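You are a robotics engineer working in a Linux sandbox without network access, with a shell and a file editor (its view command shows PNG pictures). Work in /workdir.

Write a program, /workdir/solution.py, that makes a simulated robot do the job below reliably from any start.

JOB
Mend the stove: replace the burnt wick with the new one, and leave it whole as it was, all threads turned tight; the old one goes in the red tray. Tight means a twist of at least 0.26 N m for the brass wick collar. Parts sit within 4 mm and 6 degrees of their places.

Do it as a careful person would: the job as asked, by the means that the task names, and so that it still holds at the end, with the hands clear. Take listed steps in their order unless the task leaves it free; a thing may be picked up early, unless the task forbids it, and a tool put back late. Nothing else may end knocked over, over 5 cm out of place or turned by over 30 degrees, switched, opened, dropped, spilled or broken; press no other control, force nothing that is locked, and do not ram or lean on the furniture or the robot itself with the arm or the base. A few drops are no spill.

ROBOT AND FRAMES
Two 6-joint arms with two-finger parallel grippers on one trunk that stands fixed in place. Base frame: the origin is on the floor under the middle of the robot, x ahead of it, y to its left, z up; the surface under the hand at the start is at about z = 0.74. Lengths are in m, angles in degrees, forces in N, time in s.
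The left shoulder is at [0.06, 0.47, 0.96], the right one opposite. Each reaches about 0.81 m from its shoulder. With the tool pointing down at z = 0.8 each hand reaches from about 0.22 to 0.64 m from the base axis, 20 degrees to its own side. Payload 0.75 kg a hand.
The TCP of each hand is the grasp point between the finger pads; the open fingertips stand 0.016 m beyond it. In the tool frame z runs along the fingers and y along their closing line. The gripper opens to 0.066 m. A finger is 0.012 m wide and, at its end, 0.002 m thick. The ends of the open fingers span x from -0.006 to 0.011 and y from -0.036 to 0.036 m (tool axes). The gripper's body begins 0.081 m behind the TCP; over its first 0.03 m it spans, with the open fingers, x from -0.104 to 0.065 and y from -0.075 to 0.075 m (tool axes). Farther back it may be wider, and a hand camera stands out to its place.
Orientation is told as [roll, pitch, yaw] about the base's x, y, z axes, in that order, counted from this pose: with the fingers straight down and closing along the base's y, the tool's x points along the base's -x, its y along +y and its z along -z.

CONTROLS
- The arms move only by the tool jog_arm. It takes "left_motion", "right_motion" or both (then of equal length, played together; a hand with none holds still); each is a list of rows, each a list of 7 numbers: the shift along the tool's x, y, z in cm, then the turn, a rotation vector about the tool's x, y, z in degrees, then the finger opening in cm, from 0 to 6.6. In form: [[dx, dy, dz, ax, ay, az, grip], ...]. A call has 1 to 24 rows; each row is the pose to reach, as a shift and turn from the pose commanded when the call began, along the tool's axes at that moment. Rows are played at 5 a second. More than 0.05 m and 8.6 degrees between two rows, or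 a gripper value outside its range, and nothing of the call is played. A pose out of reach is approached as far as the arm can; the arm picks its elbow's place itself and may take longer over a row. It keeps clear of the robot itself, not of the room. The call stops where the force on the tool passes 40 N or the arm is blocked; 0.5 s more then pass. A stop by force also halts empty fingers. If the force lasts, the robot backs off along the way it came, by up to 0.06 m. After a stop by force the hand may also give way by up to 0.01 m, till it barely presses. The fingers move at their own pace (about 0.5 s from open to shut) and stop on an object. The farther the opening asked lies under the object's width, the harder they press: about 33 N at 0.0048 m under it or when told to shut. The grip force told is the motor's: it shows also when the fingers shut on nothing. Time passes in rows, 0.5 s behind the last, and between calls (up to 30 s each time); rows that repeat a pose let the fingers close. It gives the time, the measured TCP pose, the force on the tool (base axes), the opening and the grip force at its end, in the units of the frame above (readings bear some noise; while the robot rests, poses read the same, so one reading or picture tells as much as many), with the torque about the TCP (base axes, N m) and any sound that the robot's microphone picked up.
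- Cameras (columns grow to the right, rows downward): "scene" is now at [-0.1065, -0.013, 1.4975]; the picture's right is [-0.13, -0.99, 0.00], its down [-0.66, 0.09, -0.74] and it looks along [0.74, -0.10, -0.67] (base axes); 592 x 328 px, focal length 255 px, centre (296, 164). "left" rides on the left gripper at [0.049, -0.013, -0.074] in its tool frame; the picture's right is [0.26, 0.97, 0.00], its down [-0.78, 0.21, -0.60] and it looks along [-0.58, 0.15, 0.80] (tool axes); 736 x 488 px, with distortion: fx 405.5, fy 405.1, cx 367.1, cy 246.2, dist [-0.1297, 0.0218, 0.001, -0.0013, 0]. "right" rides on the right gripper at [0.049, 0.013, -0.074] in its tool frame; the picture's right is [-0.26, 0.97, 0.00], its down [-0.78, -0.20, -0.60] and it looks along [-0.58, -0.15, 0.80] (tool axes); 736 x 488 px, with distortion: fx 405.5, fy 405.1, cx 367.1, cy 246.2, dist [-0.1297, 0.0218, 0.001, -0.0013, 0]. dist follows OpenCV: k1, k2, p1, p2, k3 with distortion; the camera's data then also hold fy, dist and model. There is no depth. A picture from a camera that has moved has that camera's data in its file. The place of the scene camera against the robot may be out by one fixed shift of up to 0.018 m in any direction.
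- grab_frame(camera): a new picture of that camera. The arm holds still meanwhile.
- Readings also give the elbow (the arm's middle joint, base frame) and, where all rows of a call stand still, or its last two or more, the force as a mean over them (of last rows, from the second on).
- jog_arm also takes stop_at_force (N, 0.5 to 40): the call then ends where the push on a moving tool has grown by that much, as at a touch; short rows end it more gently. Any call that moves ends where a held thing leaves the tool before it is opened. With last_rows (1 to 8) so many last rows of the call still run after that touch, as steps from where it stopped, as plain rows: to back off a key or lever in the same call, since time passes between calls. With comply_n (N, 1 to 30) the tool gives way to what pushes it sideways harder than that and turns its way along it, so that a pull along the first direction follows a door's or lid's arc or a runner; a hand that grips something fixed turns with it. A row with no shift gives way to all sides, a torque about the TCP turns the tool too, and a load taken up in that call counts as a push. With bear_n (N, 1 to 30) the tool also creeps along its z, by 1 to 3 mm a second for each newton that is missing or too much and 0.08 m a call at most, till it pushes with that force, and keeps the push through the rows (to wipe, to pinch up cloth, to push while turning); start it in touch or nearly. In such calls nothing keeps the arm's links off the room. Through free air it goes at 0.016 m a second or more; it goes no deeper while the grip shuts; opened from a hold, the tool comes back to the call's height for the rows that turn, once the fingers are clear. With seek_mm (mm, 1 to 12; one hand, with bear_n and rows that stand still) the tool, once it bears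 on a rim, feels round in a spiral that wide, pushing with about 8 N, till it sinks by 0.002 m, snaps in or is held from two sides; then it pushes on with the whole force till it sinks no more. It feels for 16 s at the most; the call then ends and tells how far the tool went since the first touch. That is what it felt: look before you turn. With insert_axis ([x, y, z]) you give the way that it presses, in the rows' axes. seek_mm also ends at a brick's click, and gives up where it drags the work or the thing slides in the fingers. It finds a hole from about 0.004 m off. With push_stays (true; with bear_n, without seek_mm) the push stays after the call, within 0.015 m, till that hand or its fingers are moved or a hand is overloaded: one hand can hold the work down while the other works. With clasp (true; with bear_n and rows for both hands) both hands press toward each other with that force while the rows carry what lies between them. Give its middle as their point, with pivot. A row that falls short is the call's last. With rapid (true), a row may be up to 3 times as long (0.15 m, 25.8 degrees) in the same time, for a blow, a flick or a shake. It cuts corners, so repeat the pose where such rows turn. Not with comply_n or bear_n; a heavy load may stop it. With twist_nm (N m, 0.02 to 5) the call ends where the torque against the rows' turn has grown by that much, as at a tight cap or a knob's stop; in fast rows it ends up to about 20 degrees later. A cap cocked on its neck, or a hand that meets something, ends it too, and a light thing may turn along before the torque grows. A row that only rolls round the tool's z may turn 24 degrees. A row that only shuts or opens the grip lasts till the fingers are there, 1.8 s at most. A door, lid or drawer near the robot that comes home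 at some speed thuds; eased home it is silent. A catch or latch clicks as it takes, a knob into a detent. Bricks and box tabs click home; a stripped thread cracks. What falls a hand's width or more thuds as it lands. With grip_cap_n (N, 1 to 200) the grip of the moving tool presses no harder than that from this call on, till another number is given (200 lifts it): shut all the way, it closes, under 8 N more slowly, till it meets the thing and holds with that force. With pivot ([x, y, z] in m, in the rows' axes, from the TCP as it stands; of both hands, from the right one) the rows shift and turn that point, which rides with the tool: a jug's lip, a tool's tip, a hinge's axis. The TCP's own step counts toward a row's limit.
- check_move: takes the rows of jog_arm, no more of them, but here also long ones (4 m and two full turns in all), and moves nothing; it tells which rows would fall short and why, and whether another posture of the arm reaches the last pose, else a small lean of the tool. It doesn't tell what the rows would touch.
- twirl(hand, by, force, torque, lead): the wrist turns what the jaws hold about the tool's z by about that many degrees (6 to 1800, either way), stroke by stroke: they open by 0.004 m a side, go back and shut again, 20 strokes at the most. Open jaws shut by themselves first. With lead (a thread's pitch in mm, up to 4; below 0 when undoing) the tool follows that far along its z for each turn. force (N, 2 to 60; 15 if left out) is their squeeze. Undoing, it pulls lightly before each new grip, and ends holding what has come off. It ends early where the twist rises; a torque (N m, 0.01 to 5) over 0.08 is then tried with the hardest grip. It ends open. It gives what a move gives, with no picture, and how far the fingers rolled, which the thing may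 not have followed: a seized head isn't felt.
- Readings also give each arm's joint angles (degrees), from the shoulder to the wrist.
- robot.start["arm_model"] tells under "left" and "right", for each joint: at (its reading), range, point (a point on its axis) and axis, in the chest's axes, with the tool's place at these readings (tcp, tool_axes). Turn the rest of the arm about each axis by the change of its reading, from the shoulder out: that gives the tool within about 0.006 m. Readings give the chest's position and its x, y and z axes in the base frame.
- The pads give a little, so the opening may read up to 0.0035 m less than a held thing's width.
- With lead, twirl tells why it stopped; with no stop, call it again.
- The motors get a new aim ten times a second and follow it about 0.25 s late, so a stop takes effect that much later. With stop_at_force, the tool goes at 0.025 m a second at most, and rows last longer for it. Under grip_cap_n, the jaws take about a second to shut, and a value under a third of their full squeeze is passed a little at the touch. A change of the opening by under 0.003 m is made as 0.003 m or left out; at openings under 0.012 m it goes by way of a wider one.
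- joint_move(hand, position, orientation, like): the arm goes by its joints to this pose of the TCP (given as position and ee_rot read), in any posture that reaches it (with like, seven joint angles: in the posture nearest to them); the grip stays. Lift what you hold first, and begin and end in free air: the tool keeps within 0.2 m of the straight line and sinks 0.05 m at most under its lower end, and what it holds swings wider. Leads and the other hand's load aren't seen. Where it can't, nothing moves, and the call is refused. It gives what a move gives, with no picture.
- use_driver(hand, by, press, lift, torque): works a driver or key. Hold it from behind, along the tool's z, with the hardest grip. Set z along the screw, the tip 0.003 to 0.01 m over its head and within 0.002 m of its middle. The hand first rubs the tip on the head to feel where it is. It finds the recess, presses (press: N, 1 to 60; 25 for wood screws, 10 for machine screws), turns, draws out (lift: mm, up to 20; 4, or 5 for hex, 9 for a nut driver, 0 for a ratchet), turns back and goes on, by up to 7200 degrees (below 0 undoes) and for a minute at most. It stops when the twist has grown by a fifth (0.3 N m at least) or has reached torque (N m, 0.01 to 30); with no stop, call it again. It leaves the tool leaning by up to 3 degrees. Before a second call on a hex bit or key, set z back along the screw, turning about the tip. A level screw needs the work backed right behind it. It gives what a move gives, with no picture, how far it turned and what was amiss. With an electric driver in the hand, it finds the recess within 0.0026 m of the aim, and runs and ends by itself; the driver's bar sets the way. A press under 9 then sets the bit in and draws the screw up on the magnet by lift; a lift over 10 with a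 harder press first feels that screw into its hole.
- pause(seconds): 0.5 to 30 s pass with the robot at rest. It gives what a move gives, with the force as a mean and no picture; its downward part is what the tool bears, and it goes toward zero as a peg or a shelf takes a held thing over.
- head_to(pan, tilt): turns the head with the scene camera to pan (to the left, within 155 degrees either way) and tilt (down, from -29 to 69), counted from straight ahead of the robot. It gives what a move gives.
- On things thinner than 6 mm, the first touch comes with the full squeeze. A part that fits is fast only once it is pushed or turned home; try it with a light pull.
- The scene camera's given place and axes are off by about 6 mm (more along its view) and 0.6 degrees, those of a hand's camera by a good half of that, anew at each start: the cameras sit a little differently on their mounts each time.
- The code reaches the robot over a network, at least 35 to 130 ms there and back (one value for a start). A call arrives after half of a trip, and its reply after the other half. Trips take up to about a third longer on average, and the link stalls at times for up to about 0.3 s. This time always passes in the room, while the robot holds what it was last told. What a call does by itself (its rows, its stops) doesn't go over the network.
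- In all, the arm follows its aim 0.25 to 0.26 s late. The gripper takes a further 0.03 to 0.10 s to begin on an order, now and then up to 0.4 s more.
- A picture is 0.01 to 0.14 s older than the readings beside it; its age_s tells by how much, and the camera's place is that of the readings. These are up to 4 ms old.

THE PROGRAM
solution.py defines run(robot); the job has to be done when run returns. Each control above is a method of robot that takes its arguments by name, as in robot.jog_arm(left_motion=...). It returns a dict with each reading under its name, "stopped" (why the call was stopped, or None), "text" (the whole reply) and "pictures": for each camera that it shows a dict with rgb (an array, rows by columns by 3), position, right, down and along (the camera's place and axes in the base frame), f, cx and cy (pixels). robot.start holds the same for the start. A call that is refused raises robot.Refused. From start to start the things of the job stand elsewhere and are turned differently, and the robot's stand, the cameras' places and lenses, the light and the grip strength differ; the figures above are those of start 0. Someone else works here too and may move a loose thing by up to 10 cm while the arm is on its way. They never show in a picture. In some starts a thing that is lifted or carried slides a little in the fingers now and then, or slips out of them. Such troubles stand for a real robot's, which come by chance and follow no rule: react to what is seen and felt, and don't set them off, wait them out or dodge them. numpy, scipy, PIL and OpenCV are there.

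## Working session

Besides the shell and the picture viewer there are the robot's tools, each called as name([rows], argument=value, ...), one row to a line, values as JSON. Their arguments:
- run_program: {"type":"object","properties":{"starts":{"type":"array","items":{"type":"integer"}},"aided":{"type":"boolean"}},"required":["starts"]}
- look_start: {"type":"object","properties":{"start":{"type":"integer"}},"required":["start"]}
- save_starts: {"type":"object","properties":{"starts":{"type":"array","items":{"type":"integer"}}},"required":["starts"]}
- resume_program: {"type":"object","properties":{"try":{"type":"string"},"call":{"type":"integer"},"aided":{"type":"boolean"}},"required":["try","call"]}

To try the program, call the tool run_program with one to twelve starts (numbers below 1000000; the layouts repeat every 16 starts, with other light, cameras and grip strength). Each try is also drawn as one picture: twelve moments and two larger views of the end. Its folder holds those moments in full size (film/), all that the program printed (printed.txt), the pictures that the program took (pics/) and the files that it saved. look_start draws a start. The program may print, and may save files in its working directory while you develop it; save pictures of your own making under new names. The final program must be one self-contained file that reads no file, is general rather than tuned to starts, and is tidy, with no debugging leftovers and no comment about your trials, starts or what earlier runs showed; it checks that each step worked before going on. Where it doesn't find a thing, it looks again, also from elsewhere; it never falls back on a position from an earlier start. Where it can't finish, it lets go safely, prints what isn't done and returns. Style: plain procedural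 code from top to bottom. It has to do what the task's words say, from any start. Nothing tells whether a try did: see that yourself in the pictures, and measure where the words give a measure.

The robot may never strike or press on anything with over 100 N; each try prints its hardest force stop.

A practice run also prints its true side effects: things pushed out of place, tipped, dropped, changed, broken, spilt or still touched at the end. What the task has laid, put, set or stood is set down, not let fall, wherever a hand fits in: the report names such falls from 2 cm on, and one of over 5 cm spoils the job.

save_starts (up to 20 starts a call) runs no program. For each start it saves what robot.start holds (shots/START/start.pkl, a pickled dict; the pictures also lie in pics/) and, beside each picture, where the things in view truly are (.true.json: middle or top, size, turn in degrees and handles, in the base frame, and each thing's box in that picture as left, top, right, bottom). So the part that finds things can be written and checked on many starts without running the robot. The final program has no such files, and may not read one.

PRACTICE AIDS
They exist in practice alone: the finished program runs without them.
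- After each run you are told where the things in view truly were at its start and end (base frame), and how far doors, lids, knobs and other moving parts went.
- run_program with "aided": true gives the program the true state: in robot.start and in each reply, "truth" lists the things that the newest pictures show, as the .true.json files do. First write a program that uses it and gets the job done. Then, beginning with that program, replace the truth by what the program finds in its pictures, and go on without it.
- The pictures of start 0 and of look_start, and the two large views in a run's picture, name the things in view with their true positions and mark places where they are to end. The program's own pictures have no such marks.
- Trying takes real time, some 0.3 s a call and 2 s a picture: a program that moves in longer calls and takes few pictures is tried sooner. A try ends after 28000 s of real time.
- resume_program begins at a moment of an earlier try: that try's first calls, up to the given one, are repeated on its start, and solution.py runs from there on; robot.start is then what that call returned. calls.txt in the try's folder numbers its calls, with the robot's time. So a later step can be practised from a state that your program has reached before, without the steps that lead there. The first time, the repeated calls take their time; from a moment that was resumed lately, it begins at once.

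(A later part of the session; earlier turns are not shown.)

```bash
cd /workdir && cat src/50_move.py src/60_see.py
```

```text
# ---------------------------------------------------------------- moving

DOWN = np.diag([-1.0, 1.0, -1.0])                           # the tool's axes with the fingers straight down
FRICTION = np.array([0.30, 0.65, 0.35, 0.12, 0.15, 0.15])   # degrees by which a moving joint trails its command
SAG = np.array([0, 2.1, 1.7, 1.5, 1.5, 0])                  # degrees that a joint gives per metre of lever
SAG_FORCE = 10.0                                            # the load (N) at the tool that would give as much
OPEN = 6.6
CLEARANCE = 0.02


def read_pose(reply, hand):
    turn = Rotation.from_euler('xyz', reply[hand + '_ee_rot'], degrees=True).as_matrix()
    return pose(reply[hand + '_position'], turn @ DOWN)


def camera_pose(picture):
    axes = np.transpose([picture['right'], picture['down'], picture['along']])
    return pose(picture['position'], Rotation.from_matrix(axes).as_matrix())


def new_arm(start, hand):
    side = 1 if hand == 'left' else -1
    mount = inv(read_pose(start, hand)) @ camera_pose(start['pictures'][hand])
    mount[:3, 3] = 0.0486, -0.013 * side, -0.0743
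    arm = Record(name=hand, side=side, links=arm_links(start, hand), mount=mount, offsets=np.zeros(6),
                 shift=np.zeros(3), calibrated=False, resting=False, opening=OPEN, held=None)
    take_reading(arm, start)
    rebase(arm)
    return arm


def take_reading(arm, reply):
    """Notes the joint angles (refined by the finer pose reading), the finger gap and the torque."""
    angles = np.array(reply[arm.name + '_joint angles'])[arm.links['real']]
    frame, points, axes = forward(arm.links, angles)
    shift, turn = gap_between(frame, read_pose(reply, arm.name))
    slopes = np.c_[np.cross(axes, frame[:3, 3] - points), 0.5 * axes].T
    arm.angles = angles + np.degrees(np.linalg.solve(slopes.T @ slopes + 0.2 * np.eye(6),
                                                     slopes.T @ np.r_[shift, 0.5 * np.radians(turn)]))
    arm.gap = reply[arm.name + '_finger_gap']
    arm.torque = np.array(reply[arm.name + '_ft_torque'])
    if arm.held:
        arm.held.frame = tool(arm) @ inv(arm.grip)


def call(control, **arguments):
    """Uses a control of the robot and notes the readings of its reply."""
    try:
        reply = getattr(world.robot, control)(**arguments)
    except world.robot.Refused as refusal:
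        raise Trouble(f'{control} was refused: {refusal}')
    for arm in world.arms.values():
        take_reading(arm, reply)
    return reply


def sag(arm, angles):
    """Degrees by which each joint's command has to lead it against gravity, less what it is to push down."""
    frame, points, axes = forward(arm.links, angles)
    levers = (np.cross(frame[:3, 3] - points, [0, 0, 1.0]) * axes).sum(1)
    return levers * SAG * (1 - arm.push / SAG_FORCE) + arm.trim


def rebase(arm):
    """After a move that the robot ended by itself, takes the command to be where the arm rests."""
    arm.trim, arm.push = np.zeros(6), 0
    arm.command = arm.angles + sag(arm, arm.angles)
    arm.aim = arm.angles.copy()


def tool_at(arm, angles):
    return pose(arm.shift) @ forward(arm.links, angles + arm.offsets)[0]


def tool(arm):
    """Where the tool truly is, by the calibrated arm model."""
    return tool_at(arm, arm.angles)


def shoulder(arm):
    return arm.links['points'][1]


def heading_to(arm, place):
    return bearing(place - shoulder(arm))


def hand_pose(position, yaw=0.0, lean=0.0, spin=0.0):
    """Tool pose with the fingers leaning forward by `lean` toward the heading `yaw`, spun about themselves."""
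    return pose(position, Rotation.from_euler('ZYZ', [yaw, -lean, spin], degrees=True).as_matrix() @ DOWN)


def angles_for(arm, goal, near, spare=0):
    """The joint readings near these that put the tool at goal with so many degrees to spare, or None."""
    angles = inverse(arm.links, pose(-arm.shift) @ goal, near + arm.offsets)
    if angles is None:
        return None
    angles = angles - arm.offsets
    low, high = arm.links['range'].T
    low = np.maximum(low, (-180, -180, STRAIGHT_ELBOW + 2, -180, 3, -180))
    high = np.minimum(high, (180, 180, 180, 180, 123, 180))
    return angles if np.all((angles > low + 1 + spare) & (angles < high - 1 - spare)) else None


def posture(arm, goal):
    """Joint readings for goal with the elbow up and the wrist bent forward, or None."""
    wrist = apply(goal, (0, 0, -0.2)) - shoulder(arm)
    if norm(wrist) > ARM_LENGTH + 0.025:
        return None
    bend, drop = np.degrees(np.arccos([min(norm(wrist) / ARM_LENGTH, 0.99), wrist[2] / norm(wrist)]))
    seed = np.array([-arm.side * bearing(wrist), drop - bend - STRAIGHT_ELBOW, STRAIGHT_ELBOW + 2 * bend, 0, 90, 0])
    frame, _, axes = forward(arm.links, seed)
    seed[3] = turn_about(axes[3], frame[:3, 2], goal[:3, 2])
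    seed[4] = np.degrees(np.arccos(np.clip(-arm.side * axes[3] @ goal[:3, 2], -1, 1)))
    frame, _, axes = forward(arm.links, seed)
    seed[5] = turn_about(axes[5], frame[:3, 0], goal[:3, 0])
    return angles_for(arm, goal, seed, spare=3)


def reachable(arm, goal, spare=0.002):
    """Whether the tool gets there with so many metres to spare."""
    beyond = pose(spare * toward(heading_to(arm, goal[:3, 3]))) @ goal
    return posture(arm, beyond) is not None and posture(arm, goal) is not None


def row_count(frame, goal, step):
    """How many rows of `step` metres, or of a turn to match, lie between two poses."""
    shift, turn = gap_between(frame, goal)
    return max(norm(shift) / step, norm(turn) / min(8, 280 * step))


def play(arm, commands, **options):
    """Sends joint commands as rows of jog_arm; gives why the robot stopped them, if it did."""
    queue = [arm.command]
    for angles in commands:
        count = row_count(forward(arm.links, queue[-1])[0], forward(arm.links, angles)[0], 0.045)
        queue.extend(np.linspace(queue[-1], angles, int(count) + 2)[1:])
    arm.resting = False
    for first in range(1, len(queue), 24):
        chunk = queue[first:first + 24]
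        origin = inv(forward(arm.links, arm.command)[0])
        steps = [origin @ forward(arm.links, angles)[0] for angles in chunk]
        rows = [np.r_[100 * step[:3, 3], turn_of(step), arm.opening].tolist() for step in steps]
        reply = call('jog_arm', **{arm.name + '_motion': rows}, **options)
        arm.command = chunk[-1]
        stopped = reply['stopped'] or any('out of reach' in key for key in reply)
        if stopped:
            call('pause', seconds=1)
            rebase(arm)
        check_hold(arm)
        if stopped:
            return stopped
    return None


def check_hold(arm):
    """Notices a part that has left the fingers; one that is on its thread may have dragged the tank along."""
    part = arm.held
    if part and arm.gap < arm.hold.width / 2:
        arm.held = None
        if part.on:
            centre_on_guide(part)
            lose(root(part), fallen=False)
            move(arm, backed(tool(arm), STANDOFF))
        else:
            part.frame = raised(part.frame, min(0, overlap(part, part.frame, obstacles(part))))
            lose(part, fallen=True)
        raise Trouble(f'the {part.name} slipped out of the fingers')


def follow(arm, path, **options):
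    """Plays a joint path, leading each joint by its friction, and leaves the command mid-way in the dead band."""
    ways = np.clip(np.diff(np.vstack([arm.angles, path[1:]]), axis=0) / 0.08, -1, 1)
    commands = [angles + sag(arm, angles) + FRICTION * way for angles, way in zip(path[1:], ways)]
    rest = path[-1] + sag(arm, path[-1])
    commands += [rest + FRICTION * np.where(ways[-1] < 0, -1, 1) * k for k in (1, 1, -0.9, -0.9, 0)]
    arm.aim = path[-1]
    return play(arm, commands, **options)


def settle(arm, within, gains=(0.8, 0.5, 0.35, 0.25, 0.25, 0.25)):
    """Corrects the command, ever more gently, till the tool is within so many metres of its aim, or nearly so."""
    for count, gain in enumerate(gains):
        shift, turn = gap_between(tool(arm), tool_at(arm, arm.aim))
        if norm(shift * (1, 1, 0.6)) + 0.02 * np.radians(norm(turn)) < within + 0.0003 * max(count - 2, 0):
            return
        arm.trim = np.clip(arm.trim + gain * (arm.aim - arm.angles), -4, 4)
        if follow(arm, np.array([arm.aim, arm.aim])):
            return


def move(arm, *goals, step=0.01, **options):
    """Straight moves of the tool through the goals, `step` metres a row; gives why they were stopped."""
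    path = [arm.aim]
    for goal in goals:
        here = tool_at(arm, path[-1])
        shift, turn = gap_between(here, goal)
        count = int(row_count(here, goal, step)) + 1
        for k in np.arange(1, count + 1) / count:
            axes = pose(turn=k * turn)[:3, :3] @ here[:3, :3]
            path.append(angles_for(arm, pose(here[:3, 3] + k * shift, axes), path[-1]))
            if path[-1] is None:
                raise Trouble(f'the {arm.name} hand cannot reach {np.round(goal[:3, 3], 3)}')
    return follow(arm, np.array(path), **options)


def press(arm, force):
    """Pushes straight down with about so many newtons, till told otherwise."""
    arm.push = force
    play(arm, [arm.aim + sag(arm, arm.aim)] * 2)


def roll(arm, degrees, step=22.0, **options):
    """Turns the wrist alone, anticlockwise seen from behind the hand; gives why it was stopped."""
    count = int(abs(degrees) / step) + 1
    for first in range(0, count, 22):
        turns = degrees / count * np.arange(1, min(count - first, 22) + 1)
        rows = [[0, 0, 0, 0, 0, -turn, arm.opening] for turn in np.r_[turns, turns[-1], turns[-1]]]
        stopped = call('jog_arm', **{arm.name + '_motion': rows}, **options)['stopped']
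        arm.command, arm.aim = (angles + [0, 0, 0, 0, 0, arm.side * turns[-1]] for angles in (arm.command, arm.aim))
        if stopped:
            rebase(arm)
        check_hold(arm)
        if stopped:
            return stopped
    return None


def set_fingers(arm, opening, force=200):
    arm.opening = opening
    play(arm, [arm.command] * 4, grip_cap_n=force)


def hand_balls(frame, opening):
    """Balls (x, y, z, radius) that take in the fingers, the gripper's body and its camera."""
    half = opening / 200
    balls = np.array([ball for side in (1, -1) for ball in (
        (0.003, side * half, 0.009, 0.008), (0.003, side * (half + 0.008), -0.02, 0.015),
        (0.003, side * (half + 0.014), -0.055, 0.025), (0, side * 0.05, -0.11, 0.033),
        (0.049, side * 0.013, -0.074, 0.018), (0.044, side * 0.015, -0.09, 0.022),
        (-0.08, side * 0.025, -0.105, 0.026), (0, 0, -0.16, 0.045))])
    return np.c_[apply(frame, balls[:, :3]), balls[:, 3]]


def shortfall(arm, angles, opening, around, margin):
    """How far the arm at these angles must rise to clear the table and the points around it by margin."""
    frame, joints, _ = forward(arm.links, angles + arm.offsets)
    forearm = np.c_[np.linspace(joints[2], joints[4], 5) + arm.shift, [0.04] * 5]
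    balls = np.vstack([hand_balls(pose(arm.shift) @ frame, opening), forearm])
    radii = balls[:, 3] + margin
    inside = radii[:, None] ** 2 - cdist(balls[:, :2], around[:, :2], 'sqeuclidean')
    over = np.where(inside > 0, around[:, 2] + np.sqrt(np.abs(inside)), 0).max(1)
    return (np.maximum(over, world.table + radii) - balls[:, 2]).max()


def rise_needed(arm, angles, around):
    """How far the arm at these angles, with what it holds, must rise to pass everything safely."""
    margin = CLEARANCE - 0.002 + 0.012 * world.knocks
    rise = shortfall(arm, angles, max(arm.opening, 100 * arm.gap), around, margin)
    if arm.held:
        rise = max(rise, overlap(arm.held, tool_at(arm, angles) @ inv(arm.grip), around, margin) + margin)
    return rise


def travel(arm, goal):
    """Swings the arm to goal, clear of all known things; a load is kept as low as they allow."""
    end = None if goal is None else posture(arm, goal)
    if end is None:
        raise Trouble(f'the {arm.name} hand cannot reach its next pose')
    path, around, load = np.linspace(arm.aim, end, 30), obstacles(), arm.held
    for sweep in range(3):
        places = np.array([tool_at(arm, angles)[:3, 3] for angles in path])
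        rise = np.array([rise_needed(arm, angles, around) for angles in path])
        sinks = np.r_[False, [bool(load) and sweep == 0] * (len(path) - 2), False]
        needed = places[:, 2] + np.where(sinks, rise + 0.005, np.maximum(rise, 0))
        wanted = (needed - norm(places[:, None, :2] - places[:, :2], axis=2)).max(1)
        wanted = wanted if load else np.maximum(wanted, places[:, 2])
        swing = np.degrees((wanted - places[:, 2]) / norm((places - shoulder(arm))[:, :2], axis=1))
        path = path + np.outer(swing, [0, -1, 0, 0, 1, 0])
        path[:, 4] = np.clip(path[:, 4], 10, max(118, arm.aim[4]))
    path = np.vstack([arm.aim, path, end])
    frames = [tool_at(arm, angles) for angles in path]
    way = np.cumsum([0] + [row_count(a, b, 0.025 if load else 0.036) + 1e-6 for a, b in zip(frames, frames[1:])])
    pace = np.minimum(1, 0.4 * (1 + np.minimum(np.arange(int(way[-1]) + 3), np.arange(int(way[-1]) + 3)[::-1])))
    marks = np.cumsum(np.r_[0, pace]) / pace.sum() * way[-1]
    if follow(arm, np.transpose([np.interp(marks, way, joint) for joint in path.T])):
        world.knocks += 1
        raise (Trouble if world.knocks < 4 else GiveUp)(f'the {arm.name} arm was stopped on its way')


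def go_to_rest(arm):
    """Brings an empty hand to its own side, high up and out of the head camera's view of the table."""
    if not arm.resting:
        arm.opening = OPEN
        travel(arm, hand_pose(shoulder(arm) + (0.30, 0.03 * arm.side, 0.09), 0, 12))
        arm.resting = True


def other_arm(arm):
    return next(other for other in world.arms.values() if other is not arm)


def nearest_arm(thing):
    return min(world.arms.values(), key=lambda arm: norm(middle_of(thing) - shoulder(arm)))


# ---------------------------------------------------------------- looking

SEEN = 0.35     # the share of a model's edges that must match for the thing to count as seen
SURE = 0.47     # the same where it was not expected just so
FAINT = 0.27    # and where it is all but certain to be there


def finger_cover(gap):
    """Solids, in the tool's frame, that take in all of the fingers that the hand camera can see."""
    wedge = [(9, -1, 17), (-3, -1, 17), (9, 2.7, 17), (-3, 2.7, 17), (-21, -1, -70), (-21, 30, -70),
             (20.5, 27, -40), (20.5, -1, -40), (19.5, 30, -70)]
    knuckle = [(x, y, z) for x, z in ((18, -34), (25, -38), (28.5, -45), (27, -53), (18, -70), (5, -70))
               for y in (2, 27)]
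    return both_fingers(wedge, 'unknown', gap) + both_fingers(knuckle, 'unknown', gap)


def both_fingers(corners, colour, gap):
    return [hull([(x, side * y, z) for x, y, z in corners], colour, pose((0, side * gap / 2, 0))) for side in (1, -1)]


def look(arm):
    """A picture of the hand camera, with its pose and what hides parts of it."""
    view = prepare(world.robot.grab_frame(camera=arm.name)['pictures'][arm.name])
< truncated lines 330-523 >
...lt['share'] > SEEN else None


def calibrate(arm):
    """Learns where this hand and its camera truly are, from several views of the stove."""
    if arm.calibrated:
        return
    tank, sightings = world.tank, []
    stove_fixed = any(other.calibrated for other in world.arms.values())
    calibrate_mount(arm)
    ways = [(10, 30, 0), (-5, 0, 0), (20, 0, 0), (8, -30, 0), (15, 0, -80), (15, 15, 40), (25, -15, 0), (5, 15, -40)]
    for lean, turn, spin in ways * 2:
        top = top_of(tank)
        target = np.r_[tank.frame[:2, 3], world.table + 0.6 * (top - world.table)]
        way = dict(lean=lean, turn=turn * arm.side, spin=spin * arm.side)
        if viewing_pose(arm, target, 0.29, **way) is None:
            continue
        view = look_at(arm, target, 0.29, **way)
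        frame = sight_stove(view, first=not sightings and not stove_fixed)
        if frame is None:
            continue
        sightings.append((arm.angles.copy(), inv(view['pose']) @ frame))
        stove = tank.frame if stove_fixed else frame
        (arm.offsets, arm.shift, stove, mount), miss, worst = solve_calibration(arm, sightings, stove, stove_fixed)
        shift_pile(tank, stove)
        if len(sightings) >= (3 if stove_fixed else 5):
            if miss < 1.5:
                arm.mount, arm.calibrated = mount, True
                world.table = world.table if stove_fixed else stove[2, 3]
                return
            del sightings[worst]
    raise GiveUp(f'the {arm.name} arm could not be calibrated on the stove')


# ---------------------------------------------------------------- finding

HEAD_VIEWS = (0, 48), (25, 42), (-25, 42), (10, 58)
WORK_AREA = np.array([0.45, 0.0])


def tipped(thing, tilt, yaw):
    """The thing's frame when it is tilted so far toward the heading yaw, with its middle at the origin."""
    return pose(turn=(0, 0, yaw)) @ pose(turn=(0, tilt, 0)) @ pose((0, 0, -thing.height / 2))


def resting_pose(thing, tilt, yaw):
    """The same, standing on the origin."""
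    body = thing.solids[0]
    outline = np.insert(body['points'], 1, 0, axis=1)
    lowest = apply(tipped(thing, tilt, 0) @ body['at'], outline)[:, 2].min()
    return raised(tipped(thing, tilt, yaw), max(-lowest, thing.height / 2 * abs(np.cos(np.radians(tilt)))))


def attitudes(thing):
    """The ways in which a thing may rest on the table."""
    ways = [pose(turn=(0, 0, yaw)) for yaw in (range(0, 90, 15) if thing is world.tray else [0])]
    if thing.fallen:
        lying = min(range(55, 110), key=lambda tilt: apply(resting_pose(thing, tilt, 0), (0, 0, thing.height / 2))[2])
        ways.append(resting_pose(thing, 180, 0))
        ways += [resting_pose(thing, lying, yaw) for yaw in range(0, 360, 20) if thing.height > 0.03]
    return ways


def on_table(place):
    return world.near_edge < place[0] < world.far_edge


def slants(patch, blur):
    """How clearly, and in which direction, each pixel of a patch lies on an edge, whatever its colours."""
    patch = np.asarray(patch, np.float32)
    sharp, smooth = (cv2.GaussianBlur(patch, (0, 0), sigma) for sigma in (blur, 4))
    down, right = np.gradient(sharp @ OPPONENT.T, axis=(0, 1))
    doubled = ((right + 1j * down) ** 2).sum(2) / (smooth.mean(2) + 0.3 * patch.mean() + 1) ** 2
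    doubled /= np.abs(doubled) + 0.002
    return np.dstack([doubled.real, doubled.imag]).astype(np.float32)


def fan(centre, step, count):
    """A square grid of points, `step` apart, that lie round centre on a sphere about the camera."""
    across = unit(np.cross((0, 1, 0), centre))
    offsets = square(count) @ (step * np.array([across, np.cross(unit(centre), across), (0, 0, 0)]))
    angles = norm(offsets, axis=2, keepdims=True) / norm(centre)
    return centre * np.cos(angles) + offsets * np.sinc(angles / np.pi)


def scan(view, model, frames, side, nearer=np.inf):
    """Compares a square of the view with the model's looks at each frame; gives likeness, frame and line of sight.

    Known things hide the view where they are nearer than `nearer`.
    """
    camera = inv(view['pose'])
    step, half = model.size / 14, 18
    centre = apply(camera @ frames[0], model.middle)
    grid = fan(centre, step, half + int(0.7 * side / step))
    pixels = project(view, grid).astype(np.float32)
    zoom = step * view['focal'][0] / centre[2]
    patch = cv2.remap(cv2.GaussianBlur(view['rgb'], (0, 0), 0.4 * zoom), pixels, None, cv2.INTER_LINEAR,
                      borderMode=cv2.BORDER_REPLICATE)
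    rays = (grid / np.maximum(grid[..., 2:], 1e-3))[::2, ::2]
    depths = cast(view['cover'] + moved(camera, model.others), rays.reshape(-1, 3), camera[:3, 2])[0]
    hidden = maximum_filter(depths.reshape(rays.shape[:2]) * norm(rays, axis=2) < nearer, 2)
    hidden = hidden.repeat(2, 0).repeat(2, 1)[:len(grid), :len(grid)]
    seen = slants(patch, 0.8) * (in_picture(view, pixels) & ~hidden)[..., None]
    for frame in frames:
        rays = fan(apply(camera @ frame, model.middle), step, half).reshape(-1, 3)
        depths, colours = cast(moved(camera @ frame, model.solids), rays / rays[:, 2:], camera[:3, 2])
        outline = maximum_filter(np.isfinite(depths).reshape(2 * half + 1, -1), 5).astype(np.float32)
        expected = slants(np.nan_to_num(colours, nan=40).reshape(*outline.shape, 3), np.hypot(0.9, 0.7 / zoom))
        expected *= outline[..., None]
        energy = cv2.matchTemplate((seen ** 2).sum(2), outline, cv2.TM_CCORR) + 0.1 * outline.sum()
        scores = cv2.matchTemplate(seen, expected, cv2.TM_CCORR) / (norm(expected) + 1e-6) / np.sqrt(energy)
        for row, column in np.argwhere((scores == maximum_filter(scores, 9)) & (scores > 0.15)):
            yield scores[row, column], frame, view['pose'][:3, :3] @ grid[row + half, column + half]


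def likeliest(guesses, count):
    return sorted(guesses, key=lambda guess: -guess[0])[:count]


def guess_on_table(view, thing, model, centre, span):
    """Poses on the table within `span` of centre that look like the thing, with their freedoms."""
    eye, centre, ways = view['pose'][:3, 3], np.r_[centre[:2], world.table], attitudes(thing)
    side, upright, lying, upturned = 0.2 * norm(centre - eye), [], [], []
    for cell in centre + side * square(int(span / side + 0.5)).reshape(-1, 3):
        shown = in_picture(view, project(view, apply(inv(view['pose']), cell)), -20)
        if shown and any(on_table(cell + (k * side / 2, 0, 0)) for k in (-1, 1)):
            for likeness, frame, sight in scan(view, model, [pose(cell) @ way for way in ways], side):
                middle = apply(frame, model.middle)
                place = eye + sight * (middle[2] - eye[2]) / sight[2]
                if np.abs(place - middle).max() < 0.65 * side and on_table(place):
                    kind = (upright, lying, upturned)[round(tilt_of(frame) / 90)]
                    turns = (1, 1, 6) if kind is upright else (3, 3, 8)
                    free = freedoms(pose(place), (model.size / 12, model.size / 12, 0.003), turns)
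                    kind.append((likeness, pose(place - middle) @ frame, free))
    return likeliest(upright, 4) + likeliest(lying, 9) + likeliest(upturned, 4)


def guess_leaning(view, part, model, centre, span):
    """Poses on or against other things within `span` of centre that look like the part, with their freedoms."""
    eye, around, guesses = view['pose'][:3, 3], obstacles(part), []
    aim, depth = unit(centre - eye), eye[2] - world.table
    ways = [tipped(part, tilt, yaw) for tilt in range(0, 181, 20)
            for yaw in np.linspace(0, 360, int(18 * np.sin(np.radians(tilt))) + 1, endpoint=False)]
    for distance in np.hypot(depth, norm((centre - eye)[:2]) + span) / 1.12 ** np.arange(10):
        frames = [pose(eye + distance * aim) @ way for way in ways]
        for likeness, frame, sight in scan(view, model, frames, span + model.size, distance - model.size / 3):
            place = eye + sight
            if likeness > 0.25 and place[2] > world.table + 0.01 and cdist([place], around).min() < model.size:
                swing = np.degrees(np.arccos(min(aim @ unit(sight), 1))) * unit(np.cross(aim, sight))
                frame = pose(eye, swing) @ pose(-eye) @ frame
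                if overlap(part, frame, around, 0) > -0.015:
                    about = pose(place, view['pose'][:3, :3])
                    guesses.append((likeness, frame, freedoms(about, (model.size / 10, model.size / 10, 0.012), 8)))
    return likeliest(guesses, 30)


def is_other_wick(thing, frame):
    """Whether a find of one wick is only the other one."""
    other = {world.old_wick: world.new_wick, world.new_wick: world.old_wick}.get(thing)
    return bool(other) and norm(apply(frame, (0, 0, thing.height / 2)) - middle_of(other)) < 0.03


def ranked(fits):
    return sorted(fits, key=lambda result: -result['share'] - result['likeness'])


def search(view, thing, centre, span):
    """Where a thing may have come to rest within `span` of centre: different fits, the best first."""
    solids = pile_solids(thing)
    top = max((inv(thing.frame) @ other.frame)[2, 3] + other.height for other in pile(thing))
    model = Record(solids=[solid for solid in solids if is_round(solid)] or solids, others=surroundings(pile(thing)),
                   middle=np.array([0, 0, top / 2]), size=np.hypot(thing.radius, top / 2))
    guesses = guess_on_table(view, thing, model, centre, span)
    if thing.fallen and view['cover']:
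        seat = place_on(thing, thing.guide)
        guesses += guess_leaning(view, thing, model, centre, span) + [(0.65, seat, freedoms(seat, 0.004, 4))]
    results = []
    for result in ranked(dict(locate(view, model.solids, frame, free, model.others, 1), likeness=likeness, free=free)
                         for likeness, frame, free in guesses):
        ends = [apply(other['frame'], [(0, 0, 0), (0, 0, 0.05)]) for other in [result] + results]
        new = all(norm(other - ends[0], axis=1).max() > 0.01 for other in ends[1:])
        if new and result['count'] > 4 and len(results) < 10 and not is_other_wick(thing, result['frame']):
            results.append(result)
    for result in results:
        if thing.period and thing is not world.tray:
            result['frame'] = best_yaw(view, solids, result['frame'], thing.period)
        result.update(locate(view, solids, result['frame'], result['free'], model.others))
    return ranked(result for result in results if result['share'] > SEEN and result['count'] > 6)


def survey():
    """Notes roughly where the head camera shows the stove, the tray and the new wick."""
    wanted = [world.tank, world.tray, world.new_wick]
    for pan, tilt in HEAD_VIEWS:
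        view = look_from_head(pan, tilt)
        for thing in wanted:
            for result in [] if thing.known else search(view, thing, WORK_AREA, 0.75)[:1]:
                shift_pile(thing, result['frame'])
                thing.known = True
        if all(thing.known for thing in wanted):
            return
    if not world.tank.known:
        raise GiveUp('the stove is nowhere to be seen')


def triangulate(part, frame, first, second):
    """Fits a part in two views by turns, free to slide along the other's line of sight; gives frame and shares."""
    shares = []
    for view, other, scale in ((second, first, 3), (first, second, 1.5), (second, first, 1)):
        about = pose(apply(frame, (0, 0, part.height / 2)), other['pose'][:3, :3])
        free = freedoms(about, (0.003, 0.003, 0.004 * scale), 2 * scale)
        result = locate(view, part.solids, frame, free, surroundings([part]))
        frame = result['frame']
        shares.append(result['share'] * (result['count'] > 6))
    return frame, shares[1:]


def look_again(arm, part, first, frames):
    """Tries the likely frames of a fallen part, place by place, in a view from another side; gives one or None."""
    middle, last = (0, 0, part.height / 2), part.frame
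    for _ in range(3):
        if not frames:
            break
        part.frame, place = frames[0], apply(frames[0], middle)
        turns = (turn for turn in (-50, 50, -25, 25, 0) if viewing_pose(arm, place, 0.26, turn=turn) is not None)
        views = [look_at(arm, place, 0.26, turn=turn) for turn in islice(turns, 1)]
        part.frame = last
        near = [norm(apply(frame, middle) - place) < 0.07 for frame in frames]
        fits = [triangulate(part, frame, first, second) for frame in compress(frames, near) for second in views]
        for frame, shares in sorted(fits, key=lambda fit: -sum(fit[1])):
            if min(shares) > SEEN and sum(shares) > 1 and not is_other_wick(part, frame):
                return frame
        frames = list(compress(frames, np.logical_not(near)))
    return None


def note_found(thing, frame):
    """Takes a thing's pose; a part that has landed on its seat or on its foot no longer counts as fallen."""
    alike = [spun(frame, yaw) for yaw in range(0, 360, thing.period or 10)]
    shift_pile(thing, min(alike, key=lambda other: norm(gap_between(thing.frame, other)[1])))
    thing.known = True
    if thing.fallen and is_seated(thing):
        thing.on, thing.fallen = thing.guide, False
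        centre_on_guide(thing)
    elif tilt_of(frame) < 4 and abs(frame[2, 3] - world.table) < 0.004:
        thing.fallen = False


def inspect(thing, place, span, distance):
    """Searches round a place with a hand camera; tells whether the thing is there."""
    place = np.r_[place[:2], max(place[2], world.table + thing.height / 2)]
    for arm in sorted(world.arms.values(), key=lambda arm: norm(place - shoulder(arm)) - 0.25 * arm.calibrated):
        if viewing_pose(arm, place, distance) is not None:
            calibrate(arm)
            view = look_at(arm, place, distance)
            if thing.fallen:
                still_standing(view, world.tank, 0.006)
            frames = [result['frame'] for result in search(view, thing, place, span)]
            frame = look_again(arm, thing, view, frames) if thing.fallen else next(iter(frames), None)
            if frame is not None:
                note_found(thing, frame)
            break
    return thing.known


def find(thing):
    """Looks for a lost thing: round its last place, then with the head, then all over the table."""
    if on_table(middle_of(thing)) and inspect(thing, middle_of(thing), 0.16, 0.32):
        return
    thing.fallen = thing.guide is not None
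    for pan, tilt in HEAD_VIEWS[:2]:
        for result in search(look_from_head(pan, tilt), thing, WORK_AREA, 0.75)[:2]:
            if inspect(thing, result['frame'][:3, 3], 0.06, 0.28):
                return
    x, y, _ = world.tank.frame[:3, 3]
    places = [np.array([x + ahead, y + aside, 0]) for ahead in (-0.2, 0.03) for aside in np.arange(-3, 4) * 0.19]
    for place in sorted(places, key=lambda place: norm((place - middle_of(thing))[:2])):
        if inspect(thing, place, 0.16, 0.34):
            return
    raise GiveUp(f'the {thing.name} is nowhere to be found')
```

```bash
cd /workdir && sed -n 20,220p src/60_see.py
```

```text
def look(arm):
    """A picture of the hand camera, with its pose and what hides parts of it."""
    view = prepare(world.robot.grab_frame(camera=arm.name)['pictures'][arm.name])
    view.update(pose=tool(arm) @ arm.mount, cover=moved(inv(arm.mount), finger_cover(arm.gap)))
    return view


def look_from_head(pan, tilt):
    for arm in world.arms.values():
        if not arm.held:
            go_to_rest(arm)
    call('head_to', pan=pan, tilt=tilt)
    picture = world.robot.grab_frame(camera='scene')['pictures']['scene']
    return dict(prepare(picture), pose=pose(world.head_error) @ camera_pose(picture), cover=[])


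def viewing_pose(arm, target, distance, lean=0, turn=0, spin=0):
    """A pose within reach, as near as may be to the one asked for, from which the hand camera faces target."""
    for scale in (1, 0.85, 1.2, 0.7, 1.45):
        for more in (0, 10, 20, 30):
            axes = hand_pose((0, 0, 0), heading_to(arm, target) + turn, lean + more, spin)
            camera = axes @ arm.mount
            goal = pose(target - scale * distance * camera[:3, 2] - camera[:3, 3]) @ axes
            if reachable(arm, goal) and shortfall(arm, posture(arm, goal), OPEN, obstacles(), CLEARANCE) < 0:
                return goal
    return None


def look_at(arm, target, distance, **way):
    arm.opening = OPEN
    goal = viewing_pose(arm, target, distance, **way)
    if goal is None:
        raise Trouble(f'the {arm.name} hand cannot get a view of {np.round(target, 2)}')
    go_to_rest(other_arm(arm))
    travel(arm, goal)
    return look(arm)


def seen_from(view, frame, solids, others):
    """Solids at frame, all that may hide them, and the way up, in the camera's frame."""
    camera = inv(view['pose'])
    return moved(camera @ frame, solids), view['cover'] + moved(camera, others), camera[:3, 2]


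def locate(view, solids, frame, free, others=(), tries=3):
    """Fits solids that lie near frame; `free` are twists in the base frame. Gives the fit, with the new frame."""
    camera = inv(view['pose'])
    spins = free[:, 3:] @ camera[:3, :3].T
    twists = np.c_[free[:, :3] @ camera[:3, :3].T + np.cross(camera[:3, 3], spins), spins]
    result = fit(view, *seen_from(view, frame, solids, others), twists, (camera @ frame)[:3, 3], tries)
    result['frame'] = view['pose'] @ result['motion'] @ camera @ frame
    return result


def surroundings(without):
    """The solids, in the base frame, of all known things but these; the tray counts only up to its floor."""
    return [solid for thing in world.things if root(thing).known and thing not in without
            for solid in moved(raised(thing.frame, thing.floor and thing.floor - thing.height), thing.solids)]


def in_sight(view, solids, frame, others):
    return len(visible_edges(view, *seen_from(view, frame, solids, others))[0]) >= 30


def observe(view, thing, shifts, turns, frame=None, least=SEEN):
    """Measures a thing, with what rests on it, near where it should be: True, False, or None if it is hidden."""
    frame = thing.frame if frame is None else frame
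    solids, others = pile_solids(thing), surroundings(pile(thing))
    if not in_sight(view, solids, frame, others):
        return None
    result = locate(view, solids, frame, freedoms(pose(apply(frame, (0, 0, thing.height / 2))), shifts, turns), others)
    if result['share'] < least:
        return False
    shift_pile(thing, result['frame'])
    return True


def observe_standing(view, thing, shift=0.006):
    """Measures a thing that stands flat on the table."""
    flat = pose((*thing.frame[:2, 3], world.table), (0, 0, bearing(thing.frame[:, 0])))
    return observe(view, thing, (shift, shift, 0.0015), (0.4, 0.4, 3 if thing.period else 0), flat)


def still_standing(view, thing, shift):
    """The same from a poor angle or from afar, where a shift of a few millimetres is put down to the view."""
    before = thing.frame
    seen = observe_standing(view, thing, shift)
    if norm(thing.frame[:2, 3] - before[:2, 3]) < 0.005:
        shift_pile(thing, before)
    return seen is not False


def is_missing(view, part):
    """Whether a part that is partly covered fails to show where it should."""
    others, free = surroundings([part]), freedoms(pose(middle_of(part)), 0.0015, (1, 1, 2))
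    return in_sight(view, part.solids, part.frame, others) and (
        locate(view, part.solids, part.frame, free, others)['share'] < SEEN + 0.05)


def observe_held(view, arm, room=0.0):
    """Measures how the held part sits in the fingers, where it may have slid or swivelled; tells whether it shows."""
    part, hand, fits = arm.held, tool(arm), []
    slides = [(slide, 0, 2) for slide in (0.006, 0.012, 0.018)]
    swivels = [(0, swivel, 2) for swivel in (-12, 12, -24, 24)]
    for slide, swivel, scale in [(0, 0, 1), (0, 0, 3)] + slides + swivels:
        frame = raised(hand @ pose(turn=(0, swivel, 0)) @ inv(arm.grip), -slide)
        free = freedoms(hand, np.hypot(np.array([0.002, 0.001, 0.002]) * scale, room), np.array([2, 3, 2]) * scale)
        fits.append(locate(view, part.solids, frame, free, surroundings([part])))
        if fits[0]['share'] > SURE + 0.1:
            break
    best = max(fits, key=lambda result: result['share'] + 0.08 * (result is fits[0]))
    shows = best['share'] > (SEEN + 0.05 if best is fits[0] else SURE)
    if shows:
        part.frame = best['frame']
        arm.grip = inv(part.frame) @ hand
    return shows


def is_round(solid):
    return 'points' in solid and norm(solid['at'][:2, 2:]) < 0.005


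def best_yaw(view, solids, frame, period):
    """Turns a frame about its own axis till the handles, knobs and bars among the solids match best."""
    odd, plain = [s for s in solids if not is_round(s)], [s for s in solids if is_round(s)]

    def match(yaw):
        points, normals, steps = visible_edges(view, *seen_from(view, spun(frame, yaw), odd, moved(frame, plain)))
        shown = response(view, 'coarse', project(view, points)[:, None], normals, steps) if len(points) else 0
        return np.sum(np.tanh(shown / 0.2) - 0.2) - abs(yaw) / 60

    return spun(frame, max(np.arange(-period / 2, period / 2, 2.5), key=match))


# ---------------------------------------------------------------- calibrating

def calibrate_mount(arm):
    """Finds the camera's place on the hand from the open fingers, held over bare table."""
    tips = [(x, y, z) for xs, width, z in (((7.9, -1.9), 1.7, 16), ((14.5, -8.6), 15.2, -16))
            for x in xs for y in (0, width)]
    shafts = [(x, y, z) for xs, width, z in (((15.5, -9.6), 16, -14), ((30, -20), 36, -60))
              for x in xs for y in (-1, width)]
    for spot in islice(free_spots(0.1, [arm], (0.45, arm.side * 0.3)), 3):
        view = look_at(arm, spot.frame[:3, 3], 0.22)
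        fits = []
        for depth in (-0.005, 0, 0.005):
            guess = pose((0, 0, depth)) @ inv(arm.mount)
            result = fit(view, moved(guess, both_fingers(tips, 'black', arm.gap)),
                         moved(guess, both_fingers(shafts, 'unknown', arm.gap)), np.array([0, 0, -1.0]),
                         freedoms(np.eye(4), 0.003, 0.3), guess[:3, 3])
            fits.append((result['share'], inv(result['motion'] @ guess)))
        share, mount = max(fits, key=lambda pair: pair[0])
        if share > 0.45:
            arm.mount = mount
            return
    raise GiveUp(f'the {arm.name} camera does not show its fingers')


def solve_calibration(arm, sightings, stove, stove_fixed):
    """Joint offsets, stove pose and camera mount that best explain how the hand camera saw the stove.

    Also gives how far the sightings miss, in their usual errors, and which of them misses most.
    """
    def unpack(x):
        place = pose(stove[:3, 3] + x[9:12], (0, 0, bearing(stove[:, 0]) + x[12]))
        return x[:6], x[6:9], place, arm.mount @ pose(x[13:16], x[16:])

    def misses(x):
        offsets, shift, place, mount = unpack(x)
        out, drift = [], []
        for angles, seen in sightings:
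            frame = pose(shift) @ forward(arm.links, angles + offsets)[0]
            gap, turn = gap_between(frame @ mount @ seen, place)
            out += [gap / 0.0007, turn / (0.2, 0.2, 0.4)]
            drift.append(frame[:3, 3] - forward(arm.links, angles)[0][:3, 3])
        out += [offsets / (0.5, 0.5, 0.5, 3, 3, 3), x[13:] / (0.0004, 0.0004, 0.0015, 0.3, 0.3, 0.3),
                [(place[2, 3] - world.table) / 0.003], x[9:13] / (0.0003, 0.0003, 0.0003, 0.3) * stove_fixed]
        return np.concatenate(out + [np.mean(drift, 0) / 0.004])

    scale = [1] * 6 + [0.003] * 6 + [1] + [0.001] * 3 + [0.3] * 3
    solution = least_squares(misses, np.zeros(19), loss='soft_l1', f_scale=2, x_scale=scale)
    worst = norm(solution.fun[:6 * len(sightings)].reshape(-1, 6), axis=1).argmax()
    return unpack(solution.x), np.sqrt(np.mean(solution.fun ** 2)), worst


def sight_stove(view, first):
    """The stove's pose as an uncalibrated arm sees it, or None."""
    tank = world.tank
    solids, frame, others = pile_solids(tank), tank.frame, surroundings(pile(tank))
    about = pose(view['pose'][:3, 3])
    wide = np.vstack([freedoms(about, 0.012, 2.5), freedoms(frame, 0, (0, 0, 2))])
    result = locate(view, [s for s in solids if is_round(s) or not first], frame, wide, others, tries=6)
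    frame = best_yaw(view, solids, result['frame'], 360) if first else result['frame']
    for _ in range(3):
        result = locate(view, solids, frame, freedoms(frame, 0.003, (1.5, 1.5, 3)), others)
        frame = result['frame']
    return frame if result['share'] > SEEN else None


def calibrate(arm):
```

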